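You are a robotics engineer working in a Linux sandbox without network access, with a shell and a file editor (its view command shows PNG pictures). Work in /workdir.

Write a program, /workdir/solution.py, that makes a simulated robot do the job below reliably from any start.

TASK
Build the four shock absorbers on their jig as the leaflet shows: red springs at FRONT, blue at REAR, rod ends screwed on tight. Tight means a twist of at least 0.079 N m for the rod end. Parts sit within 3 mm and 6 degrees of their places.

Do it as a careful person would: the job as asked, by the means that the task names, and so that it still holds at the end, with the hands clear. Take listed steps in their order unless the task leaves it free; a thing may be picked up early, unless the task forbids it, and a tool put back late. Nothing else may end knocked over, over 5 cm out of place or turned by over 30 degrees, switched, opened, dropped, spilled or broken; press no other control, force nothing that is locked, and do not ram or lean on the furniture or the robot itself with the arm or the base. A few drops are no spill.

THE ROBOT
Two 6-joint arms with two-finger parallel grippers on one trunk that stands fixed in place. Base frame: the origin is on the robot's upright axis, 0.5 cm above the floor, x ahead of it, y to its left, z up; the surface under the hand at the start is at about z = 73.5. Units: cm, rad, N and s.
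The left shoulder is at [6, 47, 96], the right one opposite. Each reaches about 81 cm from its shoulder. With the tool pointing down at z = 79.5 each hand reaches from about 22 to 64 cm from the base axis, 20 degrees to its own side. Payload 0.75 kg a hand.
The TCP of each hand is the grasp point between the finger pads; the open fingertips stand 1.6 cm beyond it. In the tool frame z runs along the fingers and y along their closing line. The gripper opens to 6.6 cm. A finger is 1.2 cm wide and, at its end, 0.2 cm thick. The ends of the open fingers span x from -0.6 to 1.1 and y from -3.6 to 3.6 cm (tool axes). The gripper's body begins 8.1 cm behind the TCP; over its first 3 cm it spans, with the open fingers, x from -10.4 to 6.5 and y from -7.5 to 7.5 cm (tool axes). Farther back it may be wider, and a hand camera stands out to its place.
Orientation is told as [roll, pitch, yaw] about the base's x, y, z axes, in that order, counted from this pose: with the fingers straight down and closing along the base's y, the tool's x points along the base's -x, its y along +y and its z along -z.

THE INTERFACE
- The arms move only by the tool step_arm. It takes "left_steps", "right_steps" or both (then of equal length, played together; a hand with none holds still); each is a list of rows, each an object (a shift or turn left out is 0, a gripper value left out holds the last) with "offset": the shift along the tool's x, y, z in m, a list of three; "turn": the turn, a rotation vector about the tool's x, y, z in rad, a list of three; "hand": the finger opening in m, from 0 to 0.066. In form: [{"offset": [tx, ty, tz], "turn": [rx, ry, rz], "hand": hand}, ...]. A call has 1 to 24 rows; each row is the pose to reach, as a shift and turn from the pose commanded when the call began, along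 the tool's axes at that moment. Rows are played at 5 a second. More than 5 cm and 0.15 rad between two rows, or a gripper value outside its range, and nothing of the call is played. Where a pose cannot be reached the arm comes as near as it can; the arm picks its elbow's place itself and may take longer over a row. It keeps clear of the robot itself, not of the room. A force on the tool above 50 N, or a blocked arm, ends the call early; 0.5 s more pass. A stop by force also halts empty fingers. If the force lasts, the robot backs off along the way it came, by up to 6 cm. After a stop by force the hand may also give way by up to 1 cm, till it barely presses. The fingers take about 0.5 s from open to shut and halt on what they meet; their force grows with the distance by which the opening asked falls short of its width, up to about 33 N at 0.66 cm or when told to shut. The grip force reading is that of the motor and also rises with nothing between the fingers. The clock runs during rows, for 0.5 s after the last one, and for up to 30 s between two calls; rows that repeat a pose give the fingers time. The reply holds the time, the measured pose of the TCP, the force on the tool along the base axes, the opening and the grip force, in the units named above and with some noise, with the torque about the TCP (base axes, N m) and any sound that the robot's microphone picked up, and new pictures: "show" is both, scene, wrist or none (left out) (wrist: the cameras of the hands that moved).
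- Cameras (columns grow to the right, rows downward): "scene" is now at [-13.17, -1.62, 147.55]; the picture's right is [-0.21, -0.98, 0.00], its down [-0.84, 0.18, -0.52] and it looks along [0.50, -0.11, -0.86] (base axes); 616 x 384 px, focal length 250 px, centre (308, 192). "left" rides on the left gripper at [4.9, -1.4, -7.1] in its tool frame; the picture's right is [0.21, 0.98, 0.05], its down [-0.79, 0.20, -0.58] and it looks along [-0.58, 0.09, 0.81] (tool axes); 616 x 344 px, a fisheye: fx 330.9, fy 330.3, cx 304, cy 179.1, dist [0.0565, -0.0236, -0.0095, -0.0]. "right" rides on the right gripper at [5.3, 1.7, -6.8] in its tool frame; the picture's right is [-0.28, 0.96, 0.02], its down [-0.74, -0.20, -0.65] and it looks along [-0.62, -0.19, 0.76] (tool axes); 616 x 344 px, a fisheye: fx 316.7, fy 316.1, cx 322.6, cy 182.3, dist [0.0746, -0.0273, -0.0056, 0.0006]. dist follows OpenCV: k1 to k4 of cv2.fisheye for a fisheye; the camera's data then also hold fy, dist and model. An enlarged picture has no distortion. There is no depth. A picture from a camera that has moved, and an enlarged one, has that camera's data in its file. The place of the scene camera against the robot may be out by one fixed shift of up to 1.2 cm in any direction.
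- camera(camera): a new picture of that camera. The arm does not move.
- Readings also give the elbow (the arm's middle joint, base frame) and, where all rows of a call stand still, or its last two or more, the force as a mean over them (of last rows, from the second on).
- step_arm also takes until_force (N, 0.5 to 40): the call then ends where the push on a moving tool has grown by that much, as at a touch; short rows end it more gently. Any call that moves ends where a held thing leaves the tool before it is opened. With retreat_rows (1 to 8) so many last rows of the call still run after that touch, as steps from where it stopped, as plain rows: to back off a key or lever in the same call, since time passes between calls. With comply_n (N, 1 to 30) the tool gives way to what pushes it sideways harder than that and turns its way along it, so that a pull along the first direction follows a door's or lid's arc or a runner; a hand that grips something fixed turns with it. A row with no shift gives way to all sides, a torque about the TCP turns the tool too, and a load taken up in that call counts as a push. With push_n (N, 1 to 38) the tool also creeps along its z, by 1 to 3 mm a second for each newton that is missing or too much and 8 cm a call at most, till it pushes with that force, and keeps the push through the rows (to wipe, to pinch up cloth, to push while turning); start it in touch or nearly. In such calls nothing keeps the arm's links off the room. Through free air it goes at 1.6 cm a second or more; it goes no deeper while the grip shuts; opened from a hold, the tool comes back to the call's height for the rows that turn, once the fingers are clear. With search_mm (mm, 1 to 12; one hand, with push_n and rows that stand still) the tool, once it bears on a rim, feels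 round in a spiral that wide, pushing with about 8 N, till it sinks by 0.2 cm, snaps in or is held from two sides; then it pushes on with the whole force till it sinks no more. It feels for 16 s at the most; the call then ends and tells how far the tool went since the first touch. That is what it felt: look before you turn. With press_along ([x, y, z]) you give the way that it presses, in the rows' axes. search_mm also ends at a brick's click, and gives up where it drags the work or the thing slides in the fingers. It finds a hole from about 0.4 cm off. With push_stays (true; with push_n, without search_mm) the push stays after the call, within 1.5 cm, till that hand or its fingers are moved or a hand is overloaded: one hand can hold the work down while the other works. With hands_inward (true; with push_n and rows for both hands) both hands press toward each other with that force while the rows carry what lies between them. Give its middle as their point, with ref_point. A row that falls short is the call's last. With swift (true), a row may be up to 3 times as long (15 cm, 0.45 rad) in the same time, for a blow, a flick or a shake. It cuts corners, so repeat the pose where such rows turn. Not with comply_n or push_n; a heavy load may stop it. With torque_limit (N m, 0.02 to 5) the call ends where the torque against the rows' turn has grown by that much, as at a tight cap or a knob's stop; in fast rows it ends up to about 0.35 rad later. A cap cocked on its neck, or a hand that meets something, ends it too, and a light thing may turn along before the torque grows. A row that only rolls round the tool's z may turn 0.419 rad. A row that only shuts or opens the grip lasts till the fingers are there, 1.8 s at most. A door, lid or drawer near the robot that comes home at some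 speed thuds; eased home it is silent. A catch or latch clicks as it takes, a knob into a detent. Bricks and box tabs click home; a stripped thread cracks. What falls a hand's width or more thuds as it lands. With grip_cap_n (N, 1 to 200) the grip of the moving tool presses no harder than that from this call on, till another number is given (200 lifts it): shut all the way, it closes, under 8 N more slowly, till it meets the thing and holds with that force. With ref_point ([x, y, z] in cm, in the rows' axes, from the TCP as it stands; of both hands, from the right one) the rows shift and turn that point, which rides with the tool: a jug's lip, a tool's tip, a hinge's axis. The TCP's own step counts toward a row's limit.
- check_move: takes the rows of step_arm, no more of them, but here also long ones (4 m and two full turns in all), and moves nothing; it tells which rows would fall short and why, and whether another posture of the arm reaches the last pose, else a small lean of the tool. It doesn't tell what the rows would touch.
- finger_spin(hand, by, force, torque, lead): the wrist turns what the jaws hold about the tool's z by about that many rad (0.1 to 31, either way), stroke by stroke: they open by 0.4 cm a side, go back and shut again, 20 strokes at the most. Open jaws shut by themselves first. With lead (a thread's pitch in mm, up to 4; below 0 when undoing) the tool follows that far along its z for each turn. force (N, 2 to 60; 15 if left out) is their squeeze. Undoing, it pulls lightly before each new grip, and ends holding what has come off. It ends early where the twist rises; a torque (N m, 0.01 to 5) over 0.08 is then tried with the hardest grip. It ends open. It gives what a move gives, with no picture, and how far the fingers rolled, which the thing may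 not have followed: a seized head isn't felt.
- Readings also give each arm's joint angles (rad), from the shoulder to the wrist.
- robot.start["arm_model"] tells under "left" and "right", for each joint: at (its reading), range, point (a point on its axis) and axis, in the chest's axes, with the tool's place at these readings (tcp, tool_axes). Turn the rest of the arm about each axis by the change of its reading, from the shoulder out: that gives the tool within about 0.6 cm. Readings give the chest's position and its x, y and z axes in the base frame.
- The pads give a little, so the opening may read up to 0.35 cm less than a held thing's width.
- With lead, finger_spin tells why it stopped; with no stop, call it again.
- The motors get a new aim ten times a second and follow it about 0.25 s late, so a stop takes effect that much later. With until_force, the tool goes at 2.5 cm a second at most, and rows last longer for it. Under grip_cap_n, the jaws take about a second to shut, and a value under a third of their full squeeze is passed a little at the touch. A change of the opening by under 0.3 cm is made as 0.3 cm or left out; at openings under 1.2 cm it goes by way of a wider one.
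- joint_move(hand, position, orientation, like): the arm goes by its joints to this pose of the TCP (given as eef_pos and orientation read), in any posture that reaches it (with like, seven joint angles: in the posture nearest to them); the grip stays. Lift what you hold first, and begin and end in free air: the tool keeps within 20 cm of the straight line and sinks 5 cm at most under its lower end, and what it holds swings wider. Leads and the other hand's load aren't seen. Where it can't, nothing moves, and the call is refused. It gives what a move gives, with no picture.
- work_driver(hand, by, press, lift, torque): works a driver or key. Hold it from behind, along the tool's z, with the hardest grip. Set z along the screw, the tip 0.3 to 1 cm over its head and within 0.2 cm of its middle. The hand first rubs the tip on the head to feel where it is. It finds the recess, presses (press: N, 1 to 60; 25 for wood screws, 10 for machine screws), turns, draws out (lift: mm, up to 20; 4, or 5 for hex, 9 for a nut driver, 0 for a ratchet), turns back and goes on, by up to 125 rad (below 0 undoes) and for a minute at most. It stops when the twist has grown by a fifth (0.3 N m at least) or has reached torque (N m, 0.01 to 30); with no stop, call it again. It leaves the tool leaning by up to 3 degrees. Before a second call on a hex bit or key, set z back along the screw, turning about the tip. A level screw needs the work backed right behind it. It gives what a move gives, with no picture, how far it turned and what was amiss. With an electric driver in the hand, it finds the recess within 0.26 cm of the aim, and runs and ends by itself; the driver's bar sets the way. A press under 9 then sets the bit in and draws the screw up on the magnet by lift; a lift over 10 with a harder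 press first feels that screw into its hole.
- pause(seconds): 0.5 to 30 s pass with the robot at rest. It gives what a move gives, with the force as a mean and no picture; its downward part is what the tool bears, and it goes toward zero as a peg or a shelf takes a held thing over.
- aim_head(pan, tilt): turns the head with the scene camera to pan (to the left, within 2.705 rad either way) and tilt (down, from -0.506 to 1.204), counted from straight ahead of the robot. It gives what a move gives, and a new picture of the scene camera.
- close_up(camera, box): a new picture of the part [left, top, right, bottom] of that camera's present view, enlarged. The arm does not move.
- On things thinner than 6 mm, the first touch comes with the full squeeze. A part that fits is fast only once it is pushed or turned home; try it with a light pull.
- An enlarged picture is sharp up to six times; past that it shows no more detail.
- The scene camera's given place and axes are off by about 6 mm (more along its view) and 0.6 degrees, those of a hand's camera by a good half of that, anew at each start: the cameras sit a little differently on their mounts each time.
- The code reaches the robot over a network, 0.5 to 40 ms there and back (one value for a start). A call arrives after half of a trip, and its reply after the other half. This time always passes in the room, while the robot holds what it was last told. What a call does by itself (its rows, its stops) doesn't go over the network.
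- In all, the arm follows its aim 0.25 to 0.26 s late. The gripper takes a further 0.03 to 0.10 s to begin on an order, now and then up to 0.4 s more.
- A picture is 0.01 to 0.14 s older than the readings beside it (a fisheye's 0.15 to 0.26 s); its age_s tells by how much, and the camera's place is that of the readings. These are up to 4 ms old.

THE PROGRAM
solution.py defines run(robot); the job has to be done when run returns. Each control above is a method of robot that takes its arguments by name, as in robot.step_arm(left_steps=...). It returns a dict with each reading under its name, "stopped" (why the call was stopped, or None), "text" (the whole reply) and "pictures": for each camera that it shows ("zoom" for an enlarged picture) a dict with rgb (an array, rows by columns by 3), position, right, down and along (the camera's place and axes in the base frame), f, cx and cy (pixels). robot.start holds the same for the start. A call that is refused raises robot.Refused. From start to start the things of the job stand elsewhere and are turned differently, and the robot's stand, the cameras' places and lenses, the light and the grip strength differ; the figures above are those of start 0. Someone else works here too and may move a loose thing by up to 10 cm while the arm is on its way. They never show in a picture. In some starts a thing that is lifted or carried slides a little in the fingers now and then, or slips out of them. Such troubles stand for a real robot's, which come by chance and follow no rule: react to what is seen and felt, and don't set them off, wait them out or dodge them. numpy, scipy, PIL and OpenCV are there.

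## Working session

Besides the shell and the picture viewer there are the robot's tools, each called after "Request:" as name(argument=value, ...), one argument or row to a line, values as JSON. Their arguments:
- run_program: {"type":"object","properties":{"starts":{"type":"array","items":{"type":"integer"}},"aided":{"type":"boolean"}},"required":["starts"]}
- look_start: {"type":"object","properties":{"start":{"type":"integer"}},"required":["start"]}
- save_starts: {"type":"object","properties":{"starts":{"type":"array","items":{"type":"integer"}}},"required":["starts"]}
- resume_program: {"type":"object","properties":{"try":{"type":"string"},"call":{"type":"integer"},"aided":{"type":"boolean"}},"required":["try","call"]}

Start 0 reads:
clock: 0.0
left_eef_pos: [41.02, 39.0, 106.86]
left_orientation: [0.005, 0.012, 0.0]
left_force: [0.5, -0.3, 0.2]
left_ft_torque: [0.0, 0.0, -0.01]
left_width: 6.59
left_grip_force: 0.0
left_joint angles: [0.225, 0.009, 0.0, 1.532, -0.002, 1.614, 0.225]
left_elbow: [12.1, 45.62, 125.9]
right_eef_pos: [34.46, -7.85, 100.89]
right_orientation: [-0.01, 0.009, 0.0]
right_force: [0.3, 0.9, -0.8]
right_ft_torque: [0.01, -0.02, 0.02]
right_width: 6.59
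right_grip_force: 0.1
right_joint angles: [0.942, 0.461, 0.0, 1.087, 0.002, 1.606, 0.941]
right_elbow: [16.98, -31.9, 120.2]
chest position: [0.0, -0.02, 96.0]
chest axes: [[1.0, 0.0, 0.0], [0.0, 1.0, 0.0], [0.0, 0.0, 1.0]]
head pan, tilt: [-0.213, 1.028]
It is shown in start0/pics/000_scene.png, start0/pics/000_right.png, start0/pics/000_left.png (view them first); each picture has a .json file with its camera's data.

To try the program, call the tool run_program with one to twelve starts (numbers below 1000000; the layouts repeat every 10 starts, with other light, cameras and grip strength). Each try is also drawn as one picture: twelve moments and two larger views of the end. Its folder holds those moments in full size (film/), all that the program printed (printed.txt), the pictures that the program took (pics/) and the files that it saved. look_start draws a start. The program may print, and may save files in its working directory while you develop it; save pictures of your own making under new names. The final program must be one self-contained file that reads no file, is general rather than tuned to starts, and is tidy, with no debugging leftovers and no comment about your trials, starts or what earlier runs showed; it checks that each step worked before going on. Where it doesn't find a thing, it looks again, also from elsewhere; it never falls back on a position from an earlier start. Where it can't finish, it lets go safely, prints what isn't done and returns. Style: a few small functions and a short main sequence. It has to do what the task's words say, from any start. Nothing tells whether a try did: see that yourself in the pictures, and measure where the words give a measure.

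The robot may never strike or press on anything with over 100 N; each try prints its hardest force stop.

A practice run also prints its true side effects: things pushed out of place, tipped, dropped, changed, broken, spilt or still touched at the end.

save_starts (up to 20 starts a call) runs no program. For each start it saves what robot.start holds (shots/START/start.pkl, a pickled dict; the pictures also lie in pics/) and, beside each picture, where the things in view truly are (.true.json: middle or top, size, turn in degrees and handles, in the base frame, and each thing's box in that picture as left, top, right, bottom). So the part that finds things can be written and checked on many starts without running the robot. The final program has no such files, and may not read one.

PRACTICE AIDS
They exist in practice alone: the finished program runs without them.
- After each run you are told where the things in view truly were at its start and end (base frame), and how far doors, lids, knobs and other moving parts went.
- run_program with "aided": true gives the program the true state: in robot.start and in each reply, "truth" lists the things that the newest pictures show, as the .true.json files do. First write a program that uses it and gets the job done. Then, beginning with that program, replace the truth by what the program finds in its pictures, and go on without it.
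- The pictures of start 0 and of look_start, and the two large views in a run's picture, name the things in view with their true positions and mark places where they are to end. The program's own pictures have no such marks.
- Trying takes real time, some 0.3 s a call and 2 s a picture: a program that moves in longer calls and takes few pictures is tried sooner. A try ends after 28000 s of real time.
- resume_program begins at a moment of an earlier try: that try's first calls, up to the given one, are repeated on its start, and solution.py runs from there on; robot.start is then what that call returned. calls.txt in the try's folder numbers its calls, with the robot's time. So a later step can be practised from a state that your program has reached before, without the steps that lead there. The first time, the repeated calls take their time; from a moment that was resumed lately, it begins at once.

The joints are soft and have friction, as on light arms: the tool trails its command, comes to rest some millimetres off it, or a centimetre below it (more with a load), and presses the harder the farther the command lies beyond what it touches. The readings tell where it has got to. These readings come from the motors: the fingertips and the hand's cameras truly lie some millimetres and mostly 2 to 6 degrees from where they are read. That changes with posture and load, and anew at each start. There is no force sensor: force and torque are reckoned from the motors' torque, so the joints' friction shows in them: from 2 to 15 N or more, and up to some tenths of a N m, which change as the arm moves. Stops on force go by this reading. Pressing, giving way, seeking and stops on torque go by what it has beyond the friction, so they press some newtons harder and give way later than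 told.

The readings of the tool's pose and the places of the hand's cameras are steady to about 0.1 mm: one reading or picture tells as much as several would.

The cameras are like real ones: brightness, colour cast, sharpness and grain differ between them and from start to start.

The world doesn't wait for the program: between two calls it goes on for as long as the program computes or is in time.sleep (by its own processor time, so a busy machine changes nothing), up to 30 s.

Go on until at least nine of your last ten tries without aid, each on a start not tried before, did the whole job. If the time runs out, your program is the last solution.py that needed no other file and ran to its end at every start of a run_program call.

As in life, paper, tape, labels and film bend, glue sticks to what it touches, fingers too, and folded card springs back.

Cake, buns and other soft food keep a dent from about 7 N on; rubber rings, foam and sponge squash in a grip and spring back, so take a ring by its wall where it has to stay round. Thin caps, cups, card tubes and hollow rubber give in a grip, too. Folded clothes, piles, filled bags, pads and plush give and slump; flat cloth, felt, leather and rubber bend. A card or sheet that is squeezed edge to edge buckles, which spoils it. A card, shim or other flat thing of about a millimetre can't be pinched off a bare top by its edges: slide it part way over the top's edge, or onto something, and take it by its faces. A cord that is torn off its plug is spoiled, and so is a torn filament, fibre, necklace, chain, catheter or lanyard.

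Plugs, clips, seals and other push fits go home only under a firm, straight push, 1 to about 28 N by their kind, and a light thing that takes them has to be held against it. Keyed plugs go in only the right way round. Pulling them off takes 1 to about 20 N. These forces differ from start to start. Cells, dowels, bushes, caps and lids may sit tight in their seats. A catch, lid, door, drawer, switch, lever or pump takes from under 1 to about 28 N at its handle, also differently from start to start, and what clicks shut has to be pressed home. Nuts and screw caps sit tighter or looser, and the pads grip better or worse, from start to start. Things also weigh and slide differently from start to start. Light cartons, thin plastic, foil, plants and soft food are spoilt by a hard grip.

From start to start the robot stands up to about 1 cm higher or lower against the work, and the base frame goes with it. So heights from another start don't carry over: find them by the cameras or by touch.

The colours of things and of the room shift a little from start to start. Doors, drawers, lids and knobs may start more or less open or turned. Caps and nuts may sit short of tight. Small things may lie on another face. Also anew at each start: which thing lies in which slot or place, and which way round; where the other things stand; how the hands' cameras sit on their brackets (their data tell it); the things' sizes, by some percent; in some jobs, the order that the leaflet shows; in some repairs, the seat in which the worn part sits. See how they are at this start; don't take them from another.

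```bash
cd /workdir; ls -laR . | head -50; cat start0/pics/*.json; nproc; free -g; python3 -c "import cv2, numpy, scipy; print(cv2.__version__, numpy.__version__, scipy.__version__)"; python3 --version
```

```text
.:
total 16
drwxr-xr-x  4 agent agent 4096 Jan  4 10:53 .
drwxr-xr-x 22 root  root  4096 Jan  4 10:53 ..
drwxr-xr-x  2 agent agent 4096 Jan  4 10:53 pics
drwxr-xr-x  3 agent agent 4096 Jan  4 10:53 start0

./pics:
total 8
drwxr-xr-x 2 agent agent 4096 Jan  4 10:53 .
drwxr-xr-x 4 agent agent 4096 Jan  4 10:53 ..

./start0:
total 12
drwxr-xr-x 3 agent agent 4096 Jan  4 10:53 .
drwxr-xr-x 4 agent agent 4096 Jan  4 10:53 ..
drwxr-xr-x 2 agent agent 4096 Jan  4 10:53 pics

./start0/pics:
total 944
drwxr-xr-x 2 agent agent   4096 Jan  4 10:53 .
drwxr-xr-x 3 agent agent   4096 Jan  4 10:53 ..
-rw-r--r-- 1 agent agent    271 Jan  1  1970 000_left.json
-rw-r--r-- 1 agent agent 320986 Jan  1  1970 000_left.png
-rw-r--r-- 1 agent agent    274 Jan  1  1970 000_right.json
-rw-r--r-- 1 agent agent 265121 Jan  1  1970 000_right.png
-rw-r--r-- 1 agent agent    198 Jan  1  1970 000_scene.json
-rw-r--r-- 1 agent agent 355399 Jan  1  1970 000_scene.png
{"position": [36.23, 37.57, 113.99], "right": [-0.2128, 0.9762, -0.0398], "down": [0.7956, 0.1968, 0.573], "along": [0.5672, 0.0902, -0.8187], "f": 330.9, "cx": 304.0, "cy": 179.1, "fy": 330.3, "dist": [0.0565, -0.0236, -0.0095, -0.0], "model": "fisheye", "age_s": 0.219}{"position": [29.07, -6.1, 107.86], "right": [0.2762, 0.9606, -0.0298], "down": [0.7425, -0.1935, 0.6413], "along": [0.6104, -0.1993, -0.7667], "f": 316.7, "cx": 322.6, "cy": 182.3, "fy": 316.1, "dist": [0.0746, -0.0273, -0.0056, 0.0006], "model": "fisheye", "age_s": 0.251}{"position": [-13.17, -1.62, 147.55], "right": [-0.2109, -0.9775, 0.0], "down": [-0.8373, 0.1806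, -0.5161], "along": [0.5045, -0.1088, -0.8565], "f": 249.9, "cx": 308.0, "cy": 192.0, "age_s": 0.109}2
               total        used        free      shared  buff/cache   available
Mem:               3           0           3           0           0           3
Swap:              0           0           0
4.12.0 2.3.5 1.16.1
Python 3.13.15
```

View /workdir/start0/pics/000_scene.png

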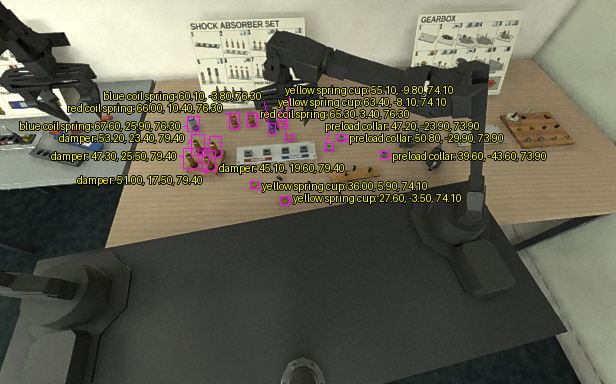

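View /workdir/start0/pics/000_right.png

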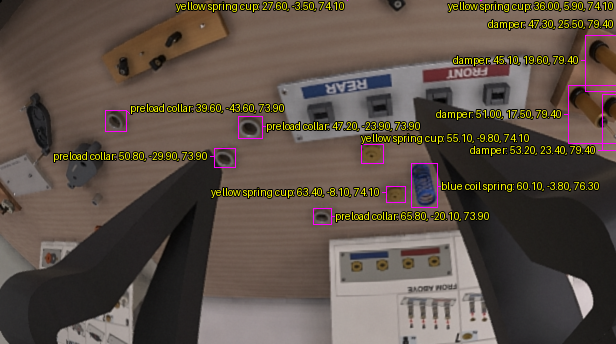

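View /workdir/start0/pics/000_left.png

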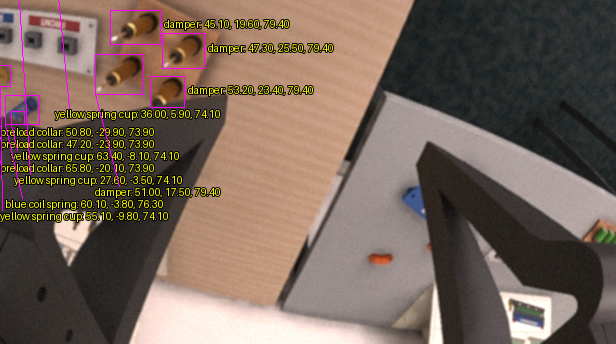

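Request:
save_starts(
  starts=[0,1,2,3,4,5,6,7,8,9,10,11,12,13,14,15,16,17,18,19],
)

```text
shots/0: start.pkl, pics/000_scene.true.json, pics/000_right.true.json, pics/000_left.true.json
shots/1: start.pkl, pics/000_scene.true.json, pics/000_right.true.json, pics/000_left.true.json
shots/2: start.pkl, pics/000_scene.true.json, pics/000_right.true.json, pics/000_left.true.json
shots/3: start.pkl, pics/000_scene.true.json, pics/000_right.true.json, pics/000_left.true.json
shots/4: start.pkl, pics/000_scene.true.json, pics/000_right.true.json, pics/000_left.true.json
shots/5: start.pkl, pics/000_scene.true.json, pics/000_right.true.json, pics/000_left.true.json
shots/6: start.pkl, pics/000_scene.true.json, pics/000_right.true.json, pics/000_left.true.json
shots/7: start.pkl, pics/000_scene.true.json, pics/000_right.true.json, pics/000_left.true.json
shots/8: start.pkl, pics/000_scene.true.json, pics/000_right.true.json, pics/000_left.true.json
shots/9: start.pkl, pics/000_scene.true.json, pics/000_right.true.json, pics/000_left.true.json
shots/10: start.pkl, pics/000_scene.true.json, pics/000_right.true.json, pics/000_left.true.json
shots/11: start.pkl, pics/000_scene.true.json, pics/000_right.true.json, pics/000_left.true.json
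shots/12: start.pkl, pics/000_scene.true.json, pics/000_right.true.json, pics/000_left.true.json
shots/13: start.pkl, pics/000_scene.true.json, pics/000_right.true.json, pics/000_left.true.json
shots/14: start.pkl, pics/000_scene.true.json, pics/000_right.true.json, pics/000_left.true.json
shots/15: start.pkl, pics/000_scene.true.json, pics/000_right.true.json, pics/000_left.true.json
shots/16: start.pkl, pics/000_scene.true.json, pics/000_right.true.json, pics/000_left.true.json
shots/17: start.pkl, pics/000_scene.true.json, pics/000_right.true.json, pics/000_left.true.json
shots/18: start.pkl, pics/000_scene.true.json, pics/000_right.true.json, pics/000_left.true.json
shots/19: start.pkl, pics/000_scene.true.json, pics/000_right.true.json, pics/000_left.true.json
```

Request:
look_start(
  start=1,
)

```text
clock: 0.0
left_eef_pos: [35.86, 21.49, 100.56]
left_orientation: [0.009, 0.009, -0.002]
left_force: [0.7, -0.7, -0.9]
left_ft_torque: [-0.01, 0.0, 0.02]
left_width: 6.6
left_grip_force: 0.0
left_joint angles: [0.707, 0.133, 0.0, 1.587, 0.0, 1.436, 0.705]
left_elbow: [13.51, 40.6, 125.01]
right_eef_pos: [34.71, -7.02, 103.05]
right_orientation: [-0.012, 0.007, 0.002]
right_force: [-0.8, -1.2, -0.7]
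right_ft_torque: [0.08, -0.03, -0.04]
right_width: 6.6
right_grip_force: 0.0
right_joint angles: [0.948, 0.506, 0.0, 0.942, 0.0, 1.707, 0.946]
right_elbow: [17.49, -31.01, 119.4]
chest position: [-0.01, 0.0, 96.02]
chest axes: [[1.0, 0.0, 0.0], [0.0, 1.0, 0.0], [0.0, 0.0, 1.0]]
head pan, tilt: [0.145, 0.656]
pictures: runs/002_start1/pics/000_scene.png, runs/002_start1/pics/000_right.png, runs/002_start1/pics/000_left.png
```

```bash
cd /workdir; ls shots/0 shots/0/pics; python3 -c "
import json,pickle
d=json.load(open('shots/0/pics/000_scene.true.json'))
print(type(d))
for t in (d if isinstance(d,list) else d.items()): print(t)
s=pickle.load(open('shots/0/start.pkl','rb'))
for k,v in s.items():
    if k=='pictures':
        for c,p in v.items(): print(c,{a:(b.shape if a=='rgb' else b) for a,b in p.items()})
    else: print(k,repr(v))
"
```

```text
shots/0:
pics
start.pkl

shots/0/pics:
000_left.json
000_left.png
000_left.true.json
000_right.json
000_right.png
000_right.true.json
000_scene.json
000_scene.png
000_scene.true.json
<class 'dict'>
('time_s', 0.0)
('things', [{'name': 'damper', 'centre': [47.3, 25.5, 79.4], 'size': [2.6, 2.6, 10.4], 'yaw': 67.0, 'tilt': 0, 'foot_top_z': [74.2, 84.6], 'box': [183, 148, 198, 168]}, {'name': 'preload collar', 'centre': [50.8, -29.9, 73.9], 'size': [2.8, 2.8, 0.9], 'yaw': -118.0, 'tilt': 0, 'foot_top_z': [73.5, 74.4], 'box': [337, 134, 345, 141]}, {'name': 'red coil spring', 'centre': [66.0, 10.4, 76.3], 'size': [2.6, 2.6, 5.8], 'yaw': -104.0, 'tilt': 0, 'foot_top_z': [73.5, 79.2], 'box': [229, 113, 239, 128]}, {'name': 'yellow spring cup', 'centre': [36.0, 5.9, 74.1], 'size': [2.7, 2.7, 1.2], 'yaw': 35.0, 'tilt': 0, 'foot_top_z': [73.5, 74.6], 'box': [250, 181, 258, 188]}, {'name': 'damper', 'centre': [53.2, 23.4, 79.4], 'size':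 [2.6, 2.6, 10.4], 'yaw': 37.0, 'tilt': 0, 'foot_top_z': [74.2, 84.6], 'box': [191, 134, 204, 155]}, {'name': 'preload collar', 'centre': [47.2, -23.9, 73.9], 'size': [2.8, 2.8, 0.9], 'yaw': -77.0, 'tilt': 0, 'foot_top_z': [73.5, 74.4], 'box': [325, 143, 333, 151]}, {'name': 'red coil spring', 'centre': [65.3, 3.4, 76.3], 'size': [2.6, 2.6, 5.8], 'yaw': -83.0, 'tilt': 0, 'foot_top_z': [73.5, 79.2], 'box': [247, 112, 256, 127]}, {'name': 'yellow spring cup', 'centre': [63.4, -8.1, 74.1], 'size': [2.7, 2.7, 1.2], 'yaw': 149.0, 'tilt': 0, 'foot_top_z': [73.5, 74.6], 'box': [278, 120, 285, 126]}, {'name': 'damper', 'centre': [45.1, 19.6, 79.4], 'size': [2.6, 2.6, 10.4], 'yaw': -139.0, 'tilt': 0, 'foot_top_z': [74.2, 84.6], 'box': [202, 150, 215, 171]}, {'name': 'preload collar', 'centre': [65.8, -20.1, 73.9], 'size': [2.8, 2.8, 0.9], 'yaw': 155.0, 'tilt': 0, 'foot_top_z': [73.5, 74.4]}, {'name': 'blue coil spring', 'centre': [67.6, 25.9, 76.3], 'size': [2.6, 2.6, 5.8], 'yaw': -9.0, 'tilt': 0, 'foot_top_z': [73.5, 79.2], 'box': [187, 116, 199, 131]}, {'name': 'yellow spring cup', 'centre': [27.6, -3.5, 74.1], 'size': [2.7, 2.7, 1.2], 'yaw': 3.0, 'tilt': 0, 'foot_top_z': [73.5, 74.6], 'box': [280, 196, 289, 204]}, {'name': 'damper', 'centre': [51.0, 17.5, 79.4], 'size': [2.6, 2.6, 10.4], 'yaw': -157.0, 'tilt': 0, 'foot_top_z': [74.2, 84.6], 'box': [209, 136, 221, 157]}, {'name': 'preload collar', 'centre': [39.6, -43.6, 73.9], 'size': [2.8, 2.8, 0.9], 'yaw': -175.0, 'tilt': 0, 'foot_top_z': [73.5, 74.4], 'box': [380, 150, 388, 158]}, {'name': 'blue coil spring', 'centre': [60.1, -3.8, 76.3], 'size': [2.6, 2.6, 5.8], 'yaw': -87.0, 'tilt': 0, 'foot_top_z': [73.5, 79.2], 'box': [268, 123, 275, 134]}, {'name': 'yellow spring cup', 'centre': [55.1, -9.8, 74.1], 'size': [2.7, 2.7, 1.2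], 'yaw': -50.0, 'tilt': 0, 'foot_top_z': [73.5, 74.6], 'box': [285, 134, 293, 140]}])
stopped None
text 'clock: 0.0\nleft_eef_pos: [41.02, 39.0, 106.86]\nleft_orientation: [0.005, 0.012, 0.0]\nleft_force: [0.5, -0.3, 0.2]\nleft_ft_torque: [0.0, 0.0, -0.01]\nleft_width: 6.59\nleft_grip_force: 0.0\nleft_joint angles: [0.225, 0.009, 0.0, 1.532, -0.002, 1.614, 0.225]\nleft_elbow: [12.1, 45.62, 125.9]\nright_eef_pos: [34.46, -7.85, 100.89]\nright_orientation: [-0.01, 0.009, 0.0]\nright_force: [0.3, 0.9, -0.8]\nright_ft_torque: [0.01, -0.02, 0.02]\nright_width: 6.59\nright_grip_force: 0.1\nright_joint angles: [0.942, 0.461, 0.0, 1.087, 0.002, 1.606, 0.941]\nright_elbow: [16.98, -31.9, 120.2]\nchest position: [0.0, -0.02, 96.0]\nchest axes: [[1.0, 0.0, 0.0], [0.0, 1.0, 0.0], [0.0, 0.0, 1.0]]\nhead pan, tilt: [-0.213, 1.028]'
clock 0.0
left_eef_pos [41.02, 39.0, 106.86]
left_orientation [0.005, 0.012, 0.0]
left_force [0.5, -0.3, 0.2]
left_ft_torque [0.0, 0.0, -0.01]
left_width 6.59
left_grip_force 0.0
left_joint angles [0.225, 0.009, 0.0, 1.532, -0.002, 1.614, 0.225]
left_elbow [12.1, 45.62, 125.9]
right_eef_pos [34.46, -7.85, 100.89]
right_orientation [-0.01, 0.009, 0.0]
right_force [0.3, 0.9, -0.8]
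right_ft_torque [0.01, -0.02, 0.02]
right_width 6.59
right_grip_force 0.1
right_joint angles [0.942, 0.461, 0.0, 1.087, 0.002, 1.606, 0.941]
right_elbow [16.98, -31.9, 120.2]
chest position [0.0, -0.02, 96.0]
chest axes [[1.0, 0.0, 0.0], [0.0, 1.0, 0.0], [0.0, 0.0, 1.0]]
head pan, tilt [-0.213, 1.028]
scene {'position': array([-13.17,  -1.62, 147.55]), 'right': array([-0.2109, -0.9775,  0.    ]), 'down': array([-0.8373,  0.1806, -0.5161]), 'along': array([ 0.5045, -0.1088, -0.8565]), 'f': 249.9, 'cx': 308.0, 'cy': 192.0, 'age_s': 0.109, 'rgb': (384, 616, 3)}
right {'position': array([ 29.07,  -6.1 , 107.86]), 'right': array([ 0.2762,  0.9606, -0.0298]), 'down': array([ 0.7425, -0.1935,  0.6413]), 'along': array([ 0.6104, -0.1993, -0.7667]), 'f': 316.7, 'cx': 322.6, 'cy': 182.3, 'fy': 316.1, 'dist': array([ 0.0746, -0.0273, -0.0056,  0.0006]), 'model': 'fisheye', 'age_s': 0.251, 'rgb': (344, 616, 3)}
left {'position': array([ 36.23,  37.57, 113.99]), 'right': array([-0.2128,  0.9762, -0.0398]), 'down': array([0.7956, 0.1968, 0.573 ]), 'along': array([ 0.5672,  0.0902, -0.8187]), 'f': 330.9, 'cx': 304.0, 'cy': 179.1, 'fy': 330.3, 'dist': array([ 0.0565, -0.0236, -0.0095, -0.    ]), 'model': 'fisheye', 'age_s': 0.219, 'rgb': (344, 616, 3)}
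arm_model {'left': {'at': [0.22567, 0.00942, 0.0, 1.53205, -0.0014, 1.61426, 0.22497], 'range': [[-3.05433, 3.05433], [-1.81514, 1.22173], [0.0, 0.0], [0.03491, 3.10669], [-3.05433, 3.05433], [-1.8326, 2.19911], [-3.05433, 3.05433]], 'point': [[6.0, 47.0, -4.81], [6.0, 47.0, 0.0], [6.0, 47.0, 0.0], [12.08, 45.6, 29.94], [31.56, 41.13, 30.53], [41.31, 38.89, 30.82], [41.16, 38.94, 20.35]], 'axis': [[0.0, 0.0, -1.0], [0.2238, 0.9746, 0.0], [0.0, 0.0, 0.0], [0.2238, 0.9746, 0.0], [-0.9742, 0.2237, -0.0292], [0.2237, 0.9747, 0.0014], [0.0136, -0.0046, 0.9999]], 'slides': [False, False, False, False, False, False, False], 'tcp': [41.04, 38.99, 10.85], 'tool_axes': [[-0.9999, -0.0002, 0.0128], [-0.0002, 1.0, 0.0046], [-0.0128, 0.0046, -0.9999]]}, 'right': {'at': [0.94178, 0.46112, 0.0, 1.08804, 0.00122, 1.6064, 0.94056], 'range': [[-3.05433, 3.05433], [-1.81514, 1.22173], [0.0, 0.0], [0.03491, 3.10669], [-3.05433, 3.05433], [-1.8326, 2.19911], [-3.05433, 3.05433]], 'point': [[6.0, -47.0, -4.8], [6.0, -47.0, 0.0], [6.0, -47.0, 0.0], [16.99, -31.89, 24.22], [28.76, -15.73, 24.65], [34.64, -7.64, 24.87], [34.54, -7.75, 14.39]], 'axis': [[0.0, 0.0, 1.0], [-0.8086, 0.5884, 0.0], [0.0, 0.0, 0.0], [-0.8086, 0.5884, 0.0], [0.5882, 0.8084, 0.0216], [-0.8086, 0.5883, 0.0013], [-0.0092, -0.0105, -0.9999]], 'slides': [False, False, False, False, False, False, False], 'tcp': [34.46, -7.85, 4.89], 'tool_axes': [[-1.0, -0.0005, 0.0084], [-0.0006, 0.9999, -0.0105], [-0.0084, -0.0105, -0.9999]]}}
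```

View /workdir/runs/002_start1/pics/000_scene.png

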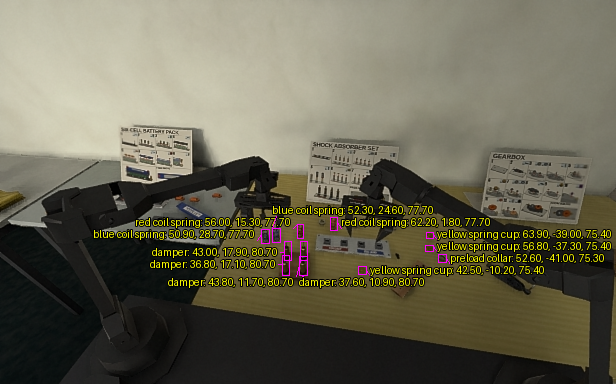

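```bash
cd /workdir; mkdir -p dev; cat > dev/mont.py <<'E'
import pickle, numpy as np, cv2, json
ims=[]
for s in range(10):
    d=pickle.load(open(f'shots/{s}/start.pkl','rb'))
    im=d['pictures']['scene']['rgb'][:,:,::-1].copy()
    cv2.putText(im,str(s),(5,20),0,0.7,(0,0,255),2)
    ims.append(im)
cv2.imwrite('dev/m1.png',np.vstack([np.hstack(ims[i:i+2]) for i in (0,2,4)]))
cv2.imwrite('dev/m2.png',np.vstack([np.hstack(ims[i:i+2]) for i in (6,8)]))
for s in range(20):
    d=pickle.load(open(f'shots/{s}/start.pkl','rb'))
    T={}
    for c in ('scene','left','right'):
        j=json.load(open(f'shots/{s}/pics/000_{c}.true.json'))
        for t in j['things']: T[(t['name'],tuple(t['centre']))]=t
    print(s,d['left_eef_pos'],d['right_eef_pos'],d['head pan, tilt'],d['pictures']['scene']['position'],d['pictures']['scene']['f'], [k for k in j if k not in('time_s','things')])
    for n in sorted(set(k[0] for k in T)):
        L=[t for k,t in T.items() if k[0]==n]
        print('   ',n,L[0]['size'],L[0]['foot_top_z'],[(t['centre'][0],t['centre'][1])+((t['tilt'],) if t['tilt'] else ()) for t in L])
E
python3 dev/mont.py
```

```text
0 [41.02, 39.0, 106.86] [34.46, -7.85, 100.89] [-0.213, 1.028] [-13.17  -1.62 147.55] 249.9 []
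    blue coil spring [2.6, 2.6, 5.8] [73.5, 79.2] [(67.6, 25.9), (60.1, -3.8)]
    damper [2.6, 2.6, 10.4] [74.2, 84.6] [(47.3, 25.5), (53.2, 23.4), (45.1, 19.6), (51.0, 17.5)]
    preload collar [2.8, 2.8, 0.9] [73.5, 74.4] [(50.8, -29.9), (47.2, -23.9), (65.8, -20.1), (39.6, -43.6)]
    red coil spring [2.6, 2.6, 5.8] [73.5, 79.2] [(66.0, 10.4), (65.3, 3.4)]
    yellow spring cup [2.7, 2.7, 1.2] [73.5, 74.6] [(36.0, 5.9), (63.4, -8.1), (27.6, -3.5), (55.1, -9.8)]
1 [35.86, 21.49, 100.56] [34.71, -7.02, 103.05] [0.145, 0.656] [-10.74   1.46 150.9 ] 236.2 []
    blue coil spring [2.6, 2.6, 5.7] [74.8, 80.6] [(50.9, 28.7), (52.3, 24.6)]
    damper [2.6, 2.6, 10.4] [75.5, 85.9] [(36.8, 17.1), (43.0, 17.9), (37.6, 10.9), (43.8, 11.7)]
    preload collar [2.8, 2.8, 0.9] [74.8, 75.7] [(64.7, 6.8), (66.4, -24.6), (52.6, -41.0), (65.0, -7.9)]
    red coil spring [2.6, 2.6, 5.7] [74.8, 80.6] [(56.0, 15.3), (62.2, 1.8)]
    yellow spring cup [2.7, 2.7, 1.2] [74.8, 76.0] [(63.9, -39.0), (56.8, -37.3), (72.1, -21.2), (42.5, -10.2)]
2 [34.83, 23.26, 105.75] [34.11, -9.39, 100.41] [0.068, 0.908] [-12.11   0.58 148.54] 247.9 []
    blue coil spring [2.5, 2.5, 5.5] [74.3, 79.8] [(60.9, 24.9), (53.1, 16.7)]
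    damper [2.5, 2.5, 10.0] [75.0, 85.0] [(34.8, 21.8), (40.5, 19.9), (32.9, 16.1), (38.6, 14.2)]
    preload collar [2.7, 2.7, 0.8] [74.3, 75.1] [(55.4, -16.7), (30.2, -30.5), (52.1, -43.7), (58.4, -49.1)]
    red coil spring [2.5, 2.5, 5.5] [74.3, 79.8] [(46.7, 13.2), (56.4, -4.1)]
    yellow spring cup [2.6, 2.6, 1.1] [74.3, 75.4] [(38.0, -18.3), (56.6, -21.5), (67.2, -27.8), (67.0, -35.5)]
3 [47.13, 31.21, 98.29] [28.82, -3.32, 107.11] [-0.14, 1.007] [-12.9   -1.09 147.73] 304.3 []
    blue coil spring [2.5, 2.5, 5.5] [74.1, 79.6] [(61.9, 5.0), (53.3, 19.6)]
    damper [2.4, 2.4, 10.0] [74.7, 84.7] [(35.1, 21.8), (41.1, 22.1), (35.5, 15.8), (41.5, 16.1)]
    preload collar [2.7, 2.7, 0.8] [74.1, 74.9] [(36.0, -1.6), (59.7, -14.4), (31.1, -10.7), (65.4, -11.2)]
    red coil spring [2.5, 2.5, 5.5] [74.1, 79.6] [(63.6, 25.4), (53.3, 10.3)]
    yellow spring cup [2.6, 2.6, 1.1] [74.1, 75.2] [(42.9, -22.1), (43.5, -46.3), (63.7, -23.1), (40.4, -9.1)]
4 [36.02, 21.37, 105.29] [35.17, -4.3, 101.32] [0.131, 0.995] [-12.8    1.03 147.81] 256.2 []
    blue coil spring [2.8, 2.8, 6.3] [74.5, 80.8] [(53.6, 33.4), (59.6, 5.1)]
    damper [2.8, 2.8, 11.4] [75.3, 86.7] [(46.4, 26.2), (53.1, 24.4), (44.6, 19.6), (51.3, 17.8)]
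    preload collar [3.1, 3.1, 1.0] [74.5, 75.5] [(42.4, -47.5), (67.4, -32.4), (64.0, -23.0), (31.0, -29.6)]
    red coil spring [2.8, 2.8, 6.3] [74.5, 80.8] [(60.0, -0.5), (67.6, 9.9)]
    yellow spring cup [3.0, 3.0, 1.3] [74.5, 75.8] [(41.5, -10.1), (58.8, -9.1), (52.9, -45.7), (57.0, -34.8)]
5 [41.52, 25.45, 101.3] [34.68, -7.2, 101.53] [0.082, 0.988] [-12.71   0.66 147.87] 281.4 []
    blue coil spring [2.6, 2.6, 5.8] [73.4, 79.2] [(63.1, -4.6), (51.5, 18.4)]
    damper [2.6, 2.6, 10.6] [74.1, 84.6] [(37.8, 18.1), (43.8, 20.0), (39.7, 12.0), (45.8, 14.0)]
    preload collar [2.9, 2.9, 0.9] [73.4, 74.3] [(61.2, -32.0), (59.2, -22.4), (61.7, -13.2), (25.7, -31.5)]
    red coil spring [2.6, 2.6, 5.8] [73.4, 79.2] [(52.8, 29.6), (60.0, 19.4)]
    yellow spring cup [2.8, 2.8, 1.2] [73.4, 74.6] [(28.6, -37.2), (56.8, -45.5), (33.2, -23.6), (60.2, -36.7)]
6 [35.98, 32.57, 100.42] [39.78, -59.73, 93.55] [0.244, 0.899] [-12.29   2.1  148.61] 230.0 []
    blue coil spring [2.5, 2.5, 5.5] [73.7, 79.2] [(66.4, 7.6), (60.0, 17.2)]
    damper [2.4, 2.4, 10.0] [74.3, 84.3] [(44.5, 31.6), (48.6, 36.0), (48.9, 27.5), (53.0, 31.8)]
    preload collar [2.7, 2.7, 0.8] [73.7, 74.5] [(61.3, -16.2), (54.5, -30.3), (61.4, -36.6), (48.3, -40.5)]
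    red coil spring [2.5, 2.5, 5.5] [73.7, 79.2] [(59.8, 36.0), (65.4, 21.2)]
    rod end [1.3, 1.0, 2.3] [73.5, 74.8] [(42.3, -9.1, 98)]
    yellow spring cup [2.6, 2.6, 1.1] [73.7, 74.8] [(41.9, -3.5), (62.2, -7.4), (32.7, -18.7)]
7 [28.75, 4.07, 107.39] [41.58, -32.8, 100.63] [-0.262, 0.904] [-12.36  -2.24 148.57] 252.8 []
    blue coil spring [2.8, 2.8, 6.3] [73.3, 79.5] [(68.3, -21.7), (63.0, -2.8)]
    damper [2.8, 2.8, 11.3] [74.0, 85.4] [(40.0, 5.2), (46.5, 7.4), (42.2, -1.3), (48.7, 1.0)]
    preload collar [3.1, 3.1, 1.0] [73.3, 74.2] [(37.0, -11.8), (43.1, -31.7), (62.0, -33.0), (63.3, -48.8)]
    red coil spring [2.8, 2.8, 6.3] [73.3, 79.5] [(58.3, -0.3), (46.8, 14.7)]
    yellow spring cup [3.0, 3.0, 1.3] [73.3, 74.6] [(61.7, -40.2), (49.9, -64.7), (31.2, -60.0), (64.0, -24.3)]
8 [34.66, 23.52, 105.59] [33.41, -11.73, 101.7] [-0.276, 0.918] [-12.49  -2.33 148.45] 260.0 []
    blue coil spring [2.5, 2.5, 5.6] [74.6, 80.1] [(60.0, -1.7), (66.5, 2.3)]
    damper [2.5, 2.5, 10.0] [75.2, 85.3] [(43.0, 20.4), (48.7, 22.5), (45.2, 14.7), (50.8, 16.9)]
    preload collar [2.7, 2.7, 0.9] [74.6, 75.4] [(62.5, -7.0), (30.8, -16.2), (66.7, -23.5), (66.7, -37.5)]
    red coil spring [2.5, 2.5, 5.6] [74.6, 80.1] [(69.0, 23.3), (62.1, 24.8)]
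    rod end [1.3, 1.0, 2.3] [75.5, 77.8] [(48.6, -30.3)]
    yellow spring cup [2.7, 2.7, 1.1] [74.6, 75.7] [(57.2, -10.5), (36.7, -6.7), (31.5, -5.7)]
9 [33.09, 25.59, 105.78] [28.87, -2.81, 105.05] [-0.155, 0.747] [-11.2   -1.5  150.01] 298.7 []
    blue coil spring [2.6, 2.6, 5.9] [73.2, 79.0] [(56.8, 6.8), (62.7, 43.0)]
    damper [2.6, 2.6, 10.6] [73.9, 84.5] [(42.5, 29.2), (48.3, 26.7), (39.9, 23.3), (45.8, 20.8)]
    preload collar [2.9, 2.9, 0.9] [73.2, 74.1] [(34.5, -35.6), (37.5, -4.7), (60.1, -33.8), (37.6, -14.1)]
    red coil spring [2.6, 2.6, 5.9] [73.2, 79.0] [(71.9, 17.6), (56.3, 18.0)]
    yellow spring cup [2.8, 2.8, 1.2] [73.2, 74.4] [(39.5, 1.7), (56.8, -42.1), (57.1, -14.7), (62.0, -21.5)]
10 [46.0, 31.9, 97.06] [34.48, -7.72, 98.43] [-0.047, 0.841] [-11.67  -0.43 149.11] 304.0 []
    blue coil spring [2.6, 2.6, 5.8] [73.5, 79.2] [(67.6, 25.9), (60.1, -3.8)]
    damper [2.6, 2.6, 10.4] [74.2, 84.6] [(47.3, 25.5), (53.2, 23.4), (45.1, 19.6), (51.0, 17.5)]
    preload collar [2.8, 2.8, 0.9] [73.5, 74.4] [(50.8, -29.9), (47.2, -23.9), (65.8, -20.2), (39.6, -43.6)]
    red coil spring [2.6, 2.6, 5.8] [73.5, 79.2] [(66.0, 10.4), (65.3, 3.4)]
    yellow spring cup [2.7, 2.7, 1.2] [73.5, 74.6] [(36.0, 5.9), (63.4, -8.1), (27.6, -3.5), (55.1, -9.8)]
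11 [31.12, 17.02, 108.77] [34.34, -8.61, 103.58] [-0.199, 0.785] [-11.49  -1.86 149.64] 234.7 []
    blue coil spring [2.6, 2.6, 5.7] [74.8, 80.6] [(50.9, 28.7), (52.3, 24.6)]
    damper [2.6, 2.6, 10.4] [75.5, 85.9] [(36.8, 17.1), (43.0, 17.9), (37.6, 10.9), (43.8, 11.7)]
    preload collar [2.8, 2.8, 0.9] [74.8, 75.7] [(64.7, 6.8), (66.4, -24.6), (52.6, -41.0), (65.0, -7.9)]
    red coil spring [2.6, 2.6, 5.7] [74.8, 80.6] [(56.0, 15.3), (62.2, 1.8)]
    rod end [1.4, 1.1, 2.4] [74.8, 76.2] [(51.3, -23.0, 90)]
    yellow spring cup [2.7, 2.7, 1.2] [74.8, 76.0] [(56.8, -37.3), (72.1, -21.2), (42.5, -10.2)]
12 [31.45, 16.39, 108.64] [27.6, -8.99, 106.01] [0.03, 0.763] [-11.18   0.27 149.86] 246.0 []
    blue coil spring [2.5, 2.5, 5.5] [74.3, 79.8] [(60.9, 24.9), (53.0, 16.7)]
    damper [2.5, 2.5, 10.0] [75.0, 85.0] [(34.8, 21.8), (40.5, 19.9), (32.9, 16.1), (38.6, 14.2)]
    preload collar [2.7, 2.7, 0.8] [74.3, 75.1] [(55.4, -16.7), (30.2, -30.5), (52.1, -43.7), (58.4, -49.0)]
    red coil spring [2.5, 2.5, 5.5] [74.3, 79.8] [(46.7, 13.3), (56.4, -4.1)]
    yellow spring cup [2.6, 2.6, 1.1] [74.3, 75.4] [(38.0, -18.3), (56.6, -21.5), (67.2, -27.7), (67.0, -35.5)]
13 [30.56, 17.98, 107.09] [28.03, -7.39, 106.73] [-0.239, 0.733] [-11.29  -2.31 150.14] 278.3 []
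    blue coil spring [2.5, 2.5, 5.5] [74.1, 79.6] [(61.9, 5.0), (53.3, 19.7)]
    damper [2.4, 2.4, 10.0] [74.7, 84.7] [(35.1, 21.8), (41.1, 22.2), (35.5, 15.8), (41.5, 16.2)]
    preload collar [2.7, 2.7, 0.8] [74.1, 74.9] [(36.0, -1.5), (59.7, -14.4), (31.1, -10.7), (65.4, -11.1)]
    red coil spring [2.5, 2.5, 5.5] [74.1, 79.6] [(63.6, 25.5), (53.3, 10.3)]
    yellow spring cup [2.6, 2.6, 1.1] [74.1, 75.2] [(42.9, -22.1), (43.5, -46.3), (63.7, -23.1), (40.4, -9.1)]
14 [38.33, 24.87, 106.38] [27.87, -8.12, 104.61] [-0.234, 0.864] [-12.04  -2.06 148.92] 248.8 []
    blue coil spring [2.8, 2.8, 6.3] [74.5, 80.8] [(53.6, 33.4), (59.6, 5.1)]
    damper [2.8, 2.8, 11.4] [75.3, 86.7] [(46.4, 26.2), (53.0, 24.4), (44.6, 19.6), (51.3, 17.8)]
    preload collar [3.1, 3.1, 1.0] [74.5, 75.5] [(42.4, -47.5), (67.4, -32.4), (64.0, -23.0), (31.0, -29.6)]
    red coil spring [2.8, 2.8, 6.3] [74.5, 80.8] [(60.0, -0.5), (67.6, 9.9)]
    yellow spring cup [3.0, 3.0, 1.3] [74.5, 75.8] [(41.5, -10.1), (58.8, -9.1), (52.9, -45.7), (57.0, -34.8)]
15 [31.75, 15.75, 102.32] [34.21, -9.03, 97.95] [-0.283, 0.918] [-12.5   -2.38 148.45] 242.5 []
    blue coil spring [2.6, 2.6, 5.8] [73.4, 79.2] [(63.1, -4.6), (51.5, 18.4)]
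    damper [2.6, 2.6, 10.6] [74.1, 84.6] [(37.8, 18.1), (43.8, 20.0), (39.7, 12.0), (45.8, 14.0)]
    preload collar [2.9, 2.9, 0.9] [73.4, 74.3] [(61.2, -32.0), (59.2, -22.4), (61.7, -13.2), (25.7, -31.5)]
    red coil spring [2.6, 2.6, 5.8] [73.4, 79.2] [(52.8, 29.6), (60.0, 19.4)]
    rod end [1.4, 1.1, 2.4] [74.4, 76.7] [(51.2, -28.9)]
    yellow spring cup [2.8, 2.8, 1.2] [73.4, 74.6] [(28.6, -37.2), (33.2, -23.5), (60.3, -36.7)]
16 [29.83, 33.08, 106.87] [35.37, -0.55, 97.94] [0.159, 0.969] [-12.63   1.3  148.03] 258.2 []
    blue coil spring [2.5, 2.5, 5.5] [73.7, 79.2] [(66.4, 7.6), (60.0, 17.2)]
    damper [2.4, 2.4, 10.0] [74.3, 84.3] [(44.5, 31.6), (48.6, 36.0), (48.9, 27.5), (53.0, 31.8)]
    preload collar [2.7, 2.7, 0.8] [73.7, 74.5] [(61.3, -16.2), (54.5, -30.3), (61.4, -36.6), (48.3, -40.5)]
    red coil spring [2.5, 2.5, 5.5] [73.7, 79.2] [(59.8, 36.0), (65.4, 21.2)]
    yellow spring cup [2.6, 2.6, 1.1] [73.7, 74.8] [(41.9, -3.5), (60.8, 6.1), (62.2, -7.4), (32.7, -18.7)]
17 [34.94, 5.7, 101.25] [39.28, -24.62, 101.25] [-0.284, 0.777] [-11.63  -2.64 149.73] 238.7 []
    blue coil spring [2.8, 2.8, 6.3] [73.3, 79.5] [(68.3, -21.7), (63.0, -2.8)]
    damper [2.8, 2.8, 11.3] [74.0, 85.4] [(40.0, 5.2), (46.5, 7.4), (42.2, -1.3), (48.7, 1.0)]
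    preload collar [3.1, 3.1, 1.0] [73.3, 74.2] [(37.0, -11.8), (43.1, -31.7), (62.0, -33.0), (63.3, -48.8)]
    red coil spring [2.8, 2.8, 6.3] [73.3, 79.5] [(58.3, -0.3), (46.8, 14.7)]
    yellow spring cup [3.0, 3.0, 1.3] [73.3, 74.6] [(61.7, -40.2), (49.9, -64.7), (31.2, -60.0), (64.0, -24.3)]
18 [31.52, 16.28, 104.18] [34.82, -6.35, 101.18] [-0.257, 0.92] [-12.45  -2.16 148.44] 315.8 []
    blue coil spring [2.5, 2.5, 5.6] [74.6, 80.1] [(60.0, -1.7), (66.5, 2.3)]
    damper [2.5, 2.5, 10.0] [75.2, 85.3] [(43.0, 20.4), (48.7, 22.5), (45.2, 14.7), (50.8, 16.8)]
    preload collar [2.7, 2.7, 0.9] [74.6, 75.4] [(62.5, -7.0), (30.8, -16.2), (66.7, -23.5), (66.7, -37.5)]
    red coil spring [2.5, 2.5, 5.6] [74.6, 80.1] [(69.0, 23.3), (62.1, 24.8)]
    yellow spring cup [2.7, 2.7, 1.1] [74.6, 75.7] [(61.0, -39.8), (57.2, -10.5), (36.7, -6.7), (31.5, -5.7)]
19 [37.02, 33.66, 105.54] [35.27, -2.83, 100.17] [-0.192, 0.967] [-12.67  -1.56 148.04] 246.7 []
    blue coil spring [2.6, 2.6, 5.9] [73.2, 79.0] [(56.8, 6.8), (62.7, 43.0)]
    damper [2.6, 2.6, 10.6] [73.9, 84.5] [(42.4, 29.2), (48.3, 26.7), (39.9, 23.4), (45.8, 20.8)]
    preload collar [2.9, 2.9, 0.9] [73.2, 74.1] [(34.5, -35.6), (37.5, -4.7), (60.1, -33.7), (37.6, -14.1)]
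    red coil spring [2.6, 2.6, 5.9] [73.2, 79.0] [(71.8, 17.7), (56.2, 18.1)]
    yellow spring cup [2.8, 2.8, 1.2] [73.2, 74.4] [(39.5, 1.7), (56.8, -42.0), (57.1, -14.6), (62.0, -21.5)]
```

View /workdir/dev/m1.png

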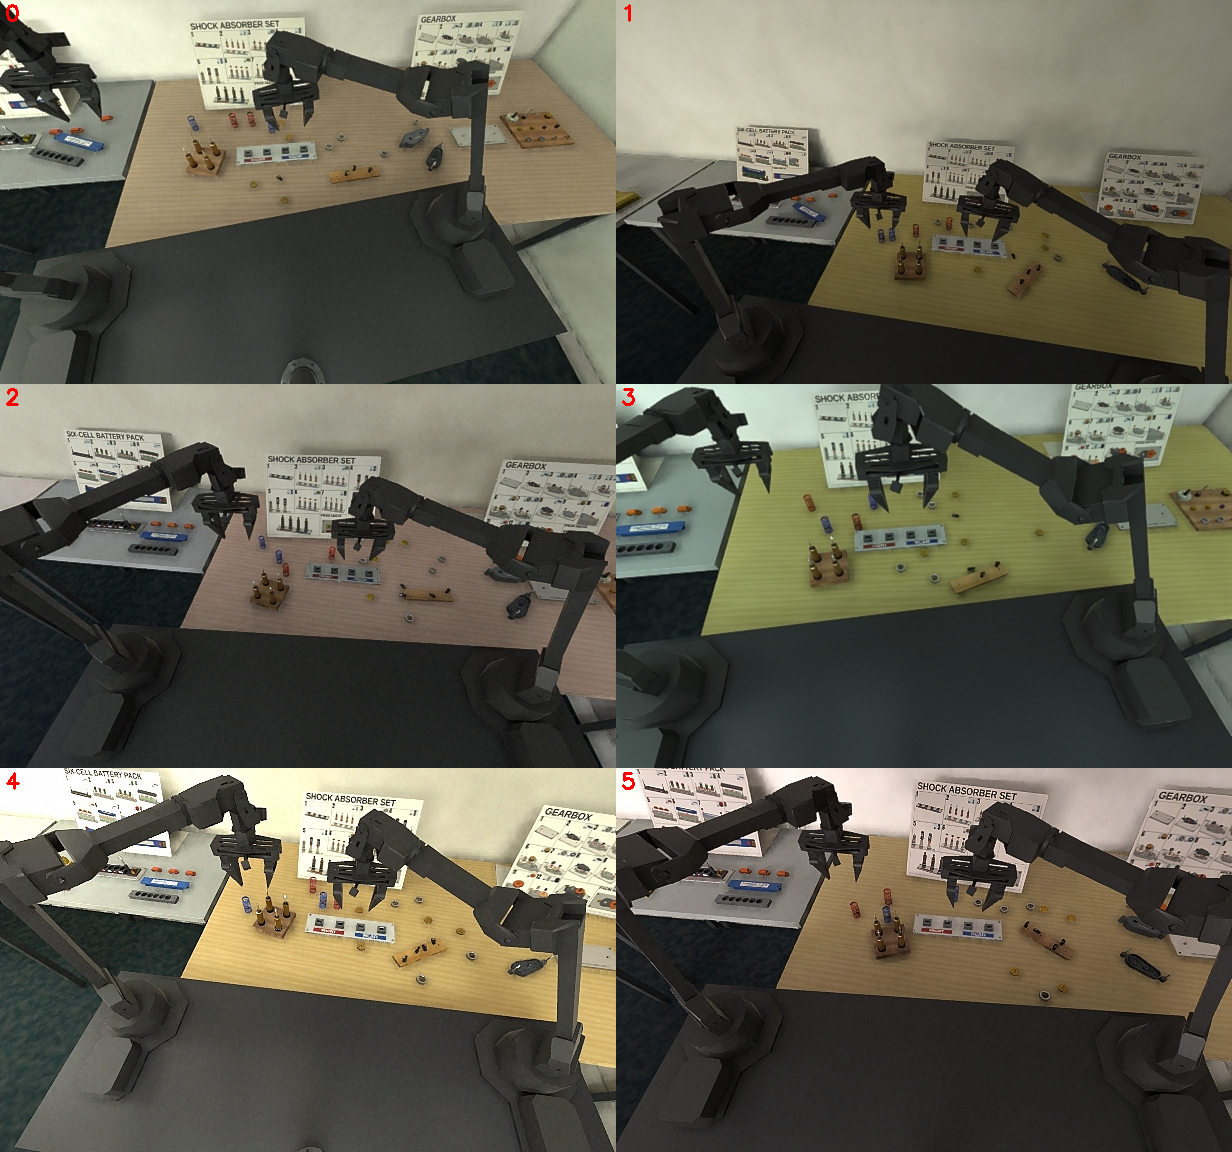

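View /workdir/dev/m2.png

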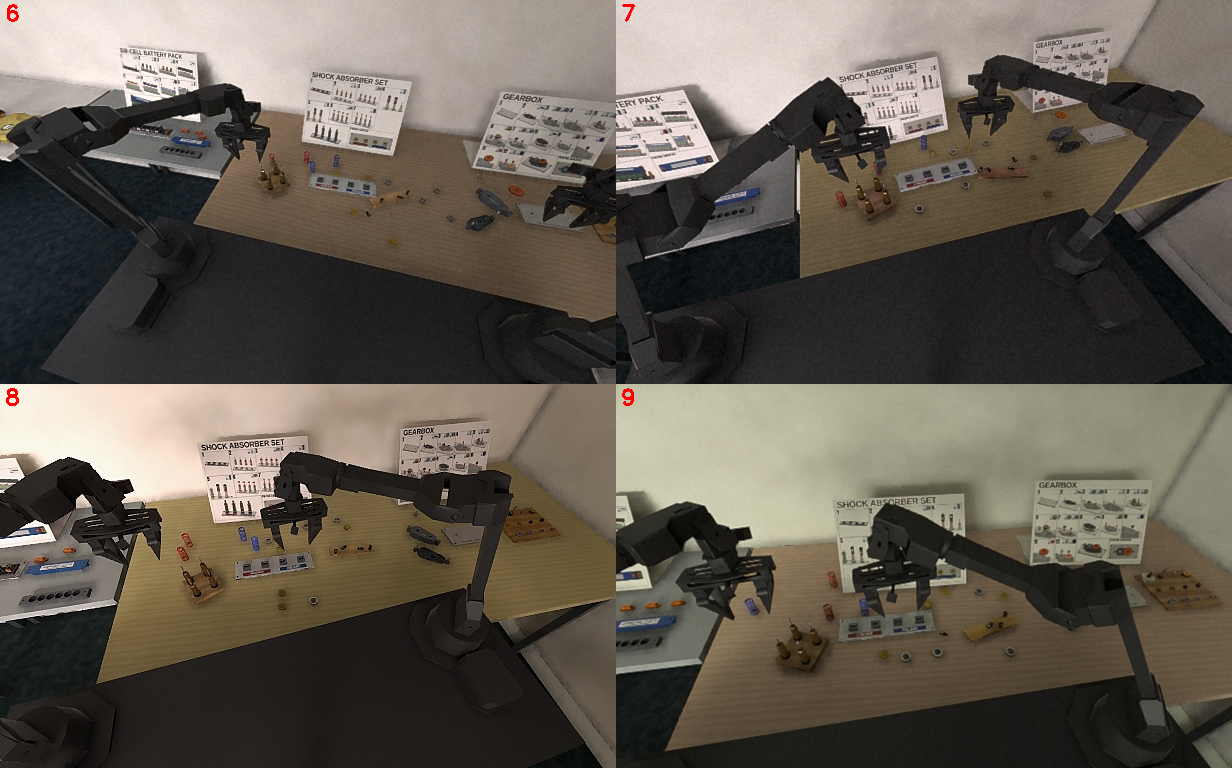

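```bash
cd /workdir; cat > solution.py <<'E'
import numpy as np, pickle
def proj(p,P):
    d=np.array(P)-p['position']; z=d@p['along']
    return p['cx']+p['f']*(d@p['right'])/z, p['cy']+p['f']*(d@p['down'])/z
def run(robot):
    print(robot.start.keys())
    print([m for m in dir(robot) if not m.startswith('_')])
    r=robot.joint_move(hand='left',position=[25,55,105],orientation=[0,0,0]); print(r['text'])
    r=robot.joint_move(hand='right',position=[25,-70,105],orientation=[0,0,-0.5]); print(r['text'])
    r=robot.aim_head(pan=0,tilt=0.8); print(r['text'])
    p=r['pictures']['scene']
    for t in r['truth']['things'] if isinstance(r['truth'],dict) else r['truth']: print(t)
    def zoom(P,w):
        u,v=proj(p,P); h=w*384/616
        r=robot.close_up(camera='scene',box=[int(u-w/2),int(v-h/2),int(u+w/2),int(v+h/2)])
        z=r['pictures']['zoom']; print({a:(b.shape if a=='rgb' else b) for a,b in z.items()}); print(r['text']); print(r.get('truth'))
    zoom([76,2,88],160)
    zoom([76,12,93],70);zoom([76,-5,93],70);zoom([76,12,82],70);zoom([76,-5,82],70)
    zoom([47,-3,75],100)
    zoom([49,21,78],70)
    zoom([35,-30,75],70)
    zoom([35,0,75],70)
    zoom([62,0,75],80)
    zoom([50,-26,75],70)
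E
```

```text
(no output)
```

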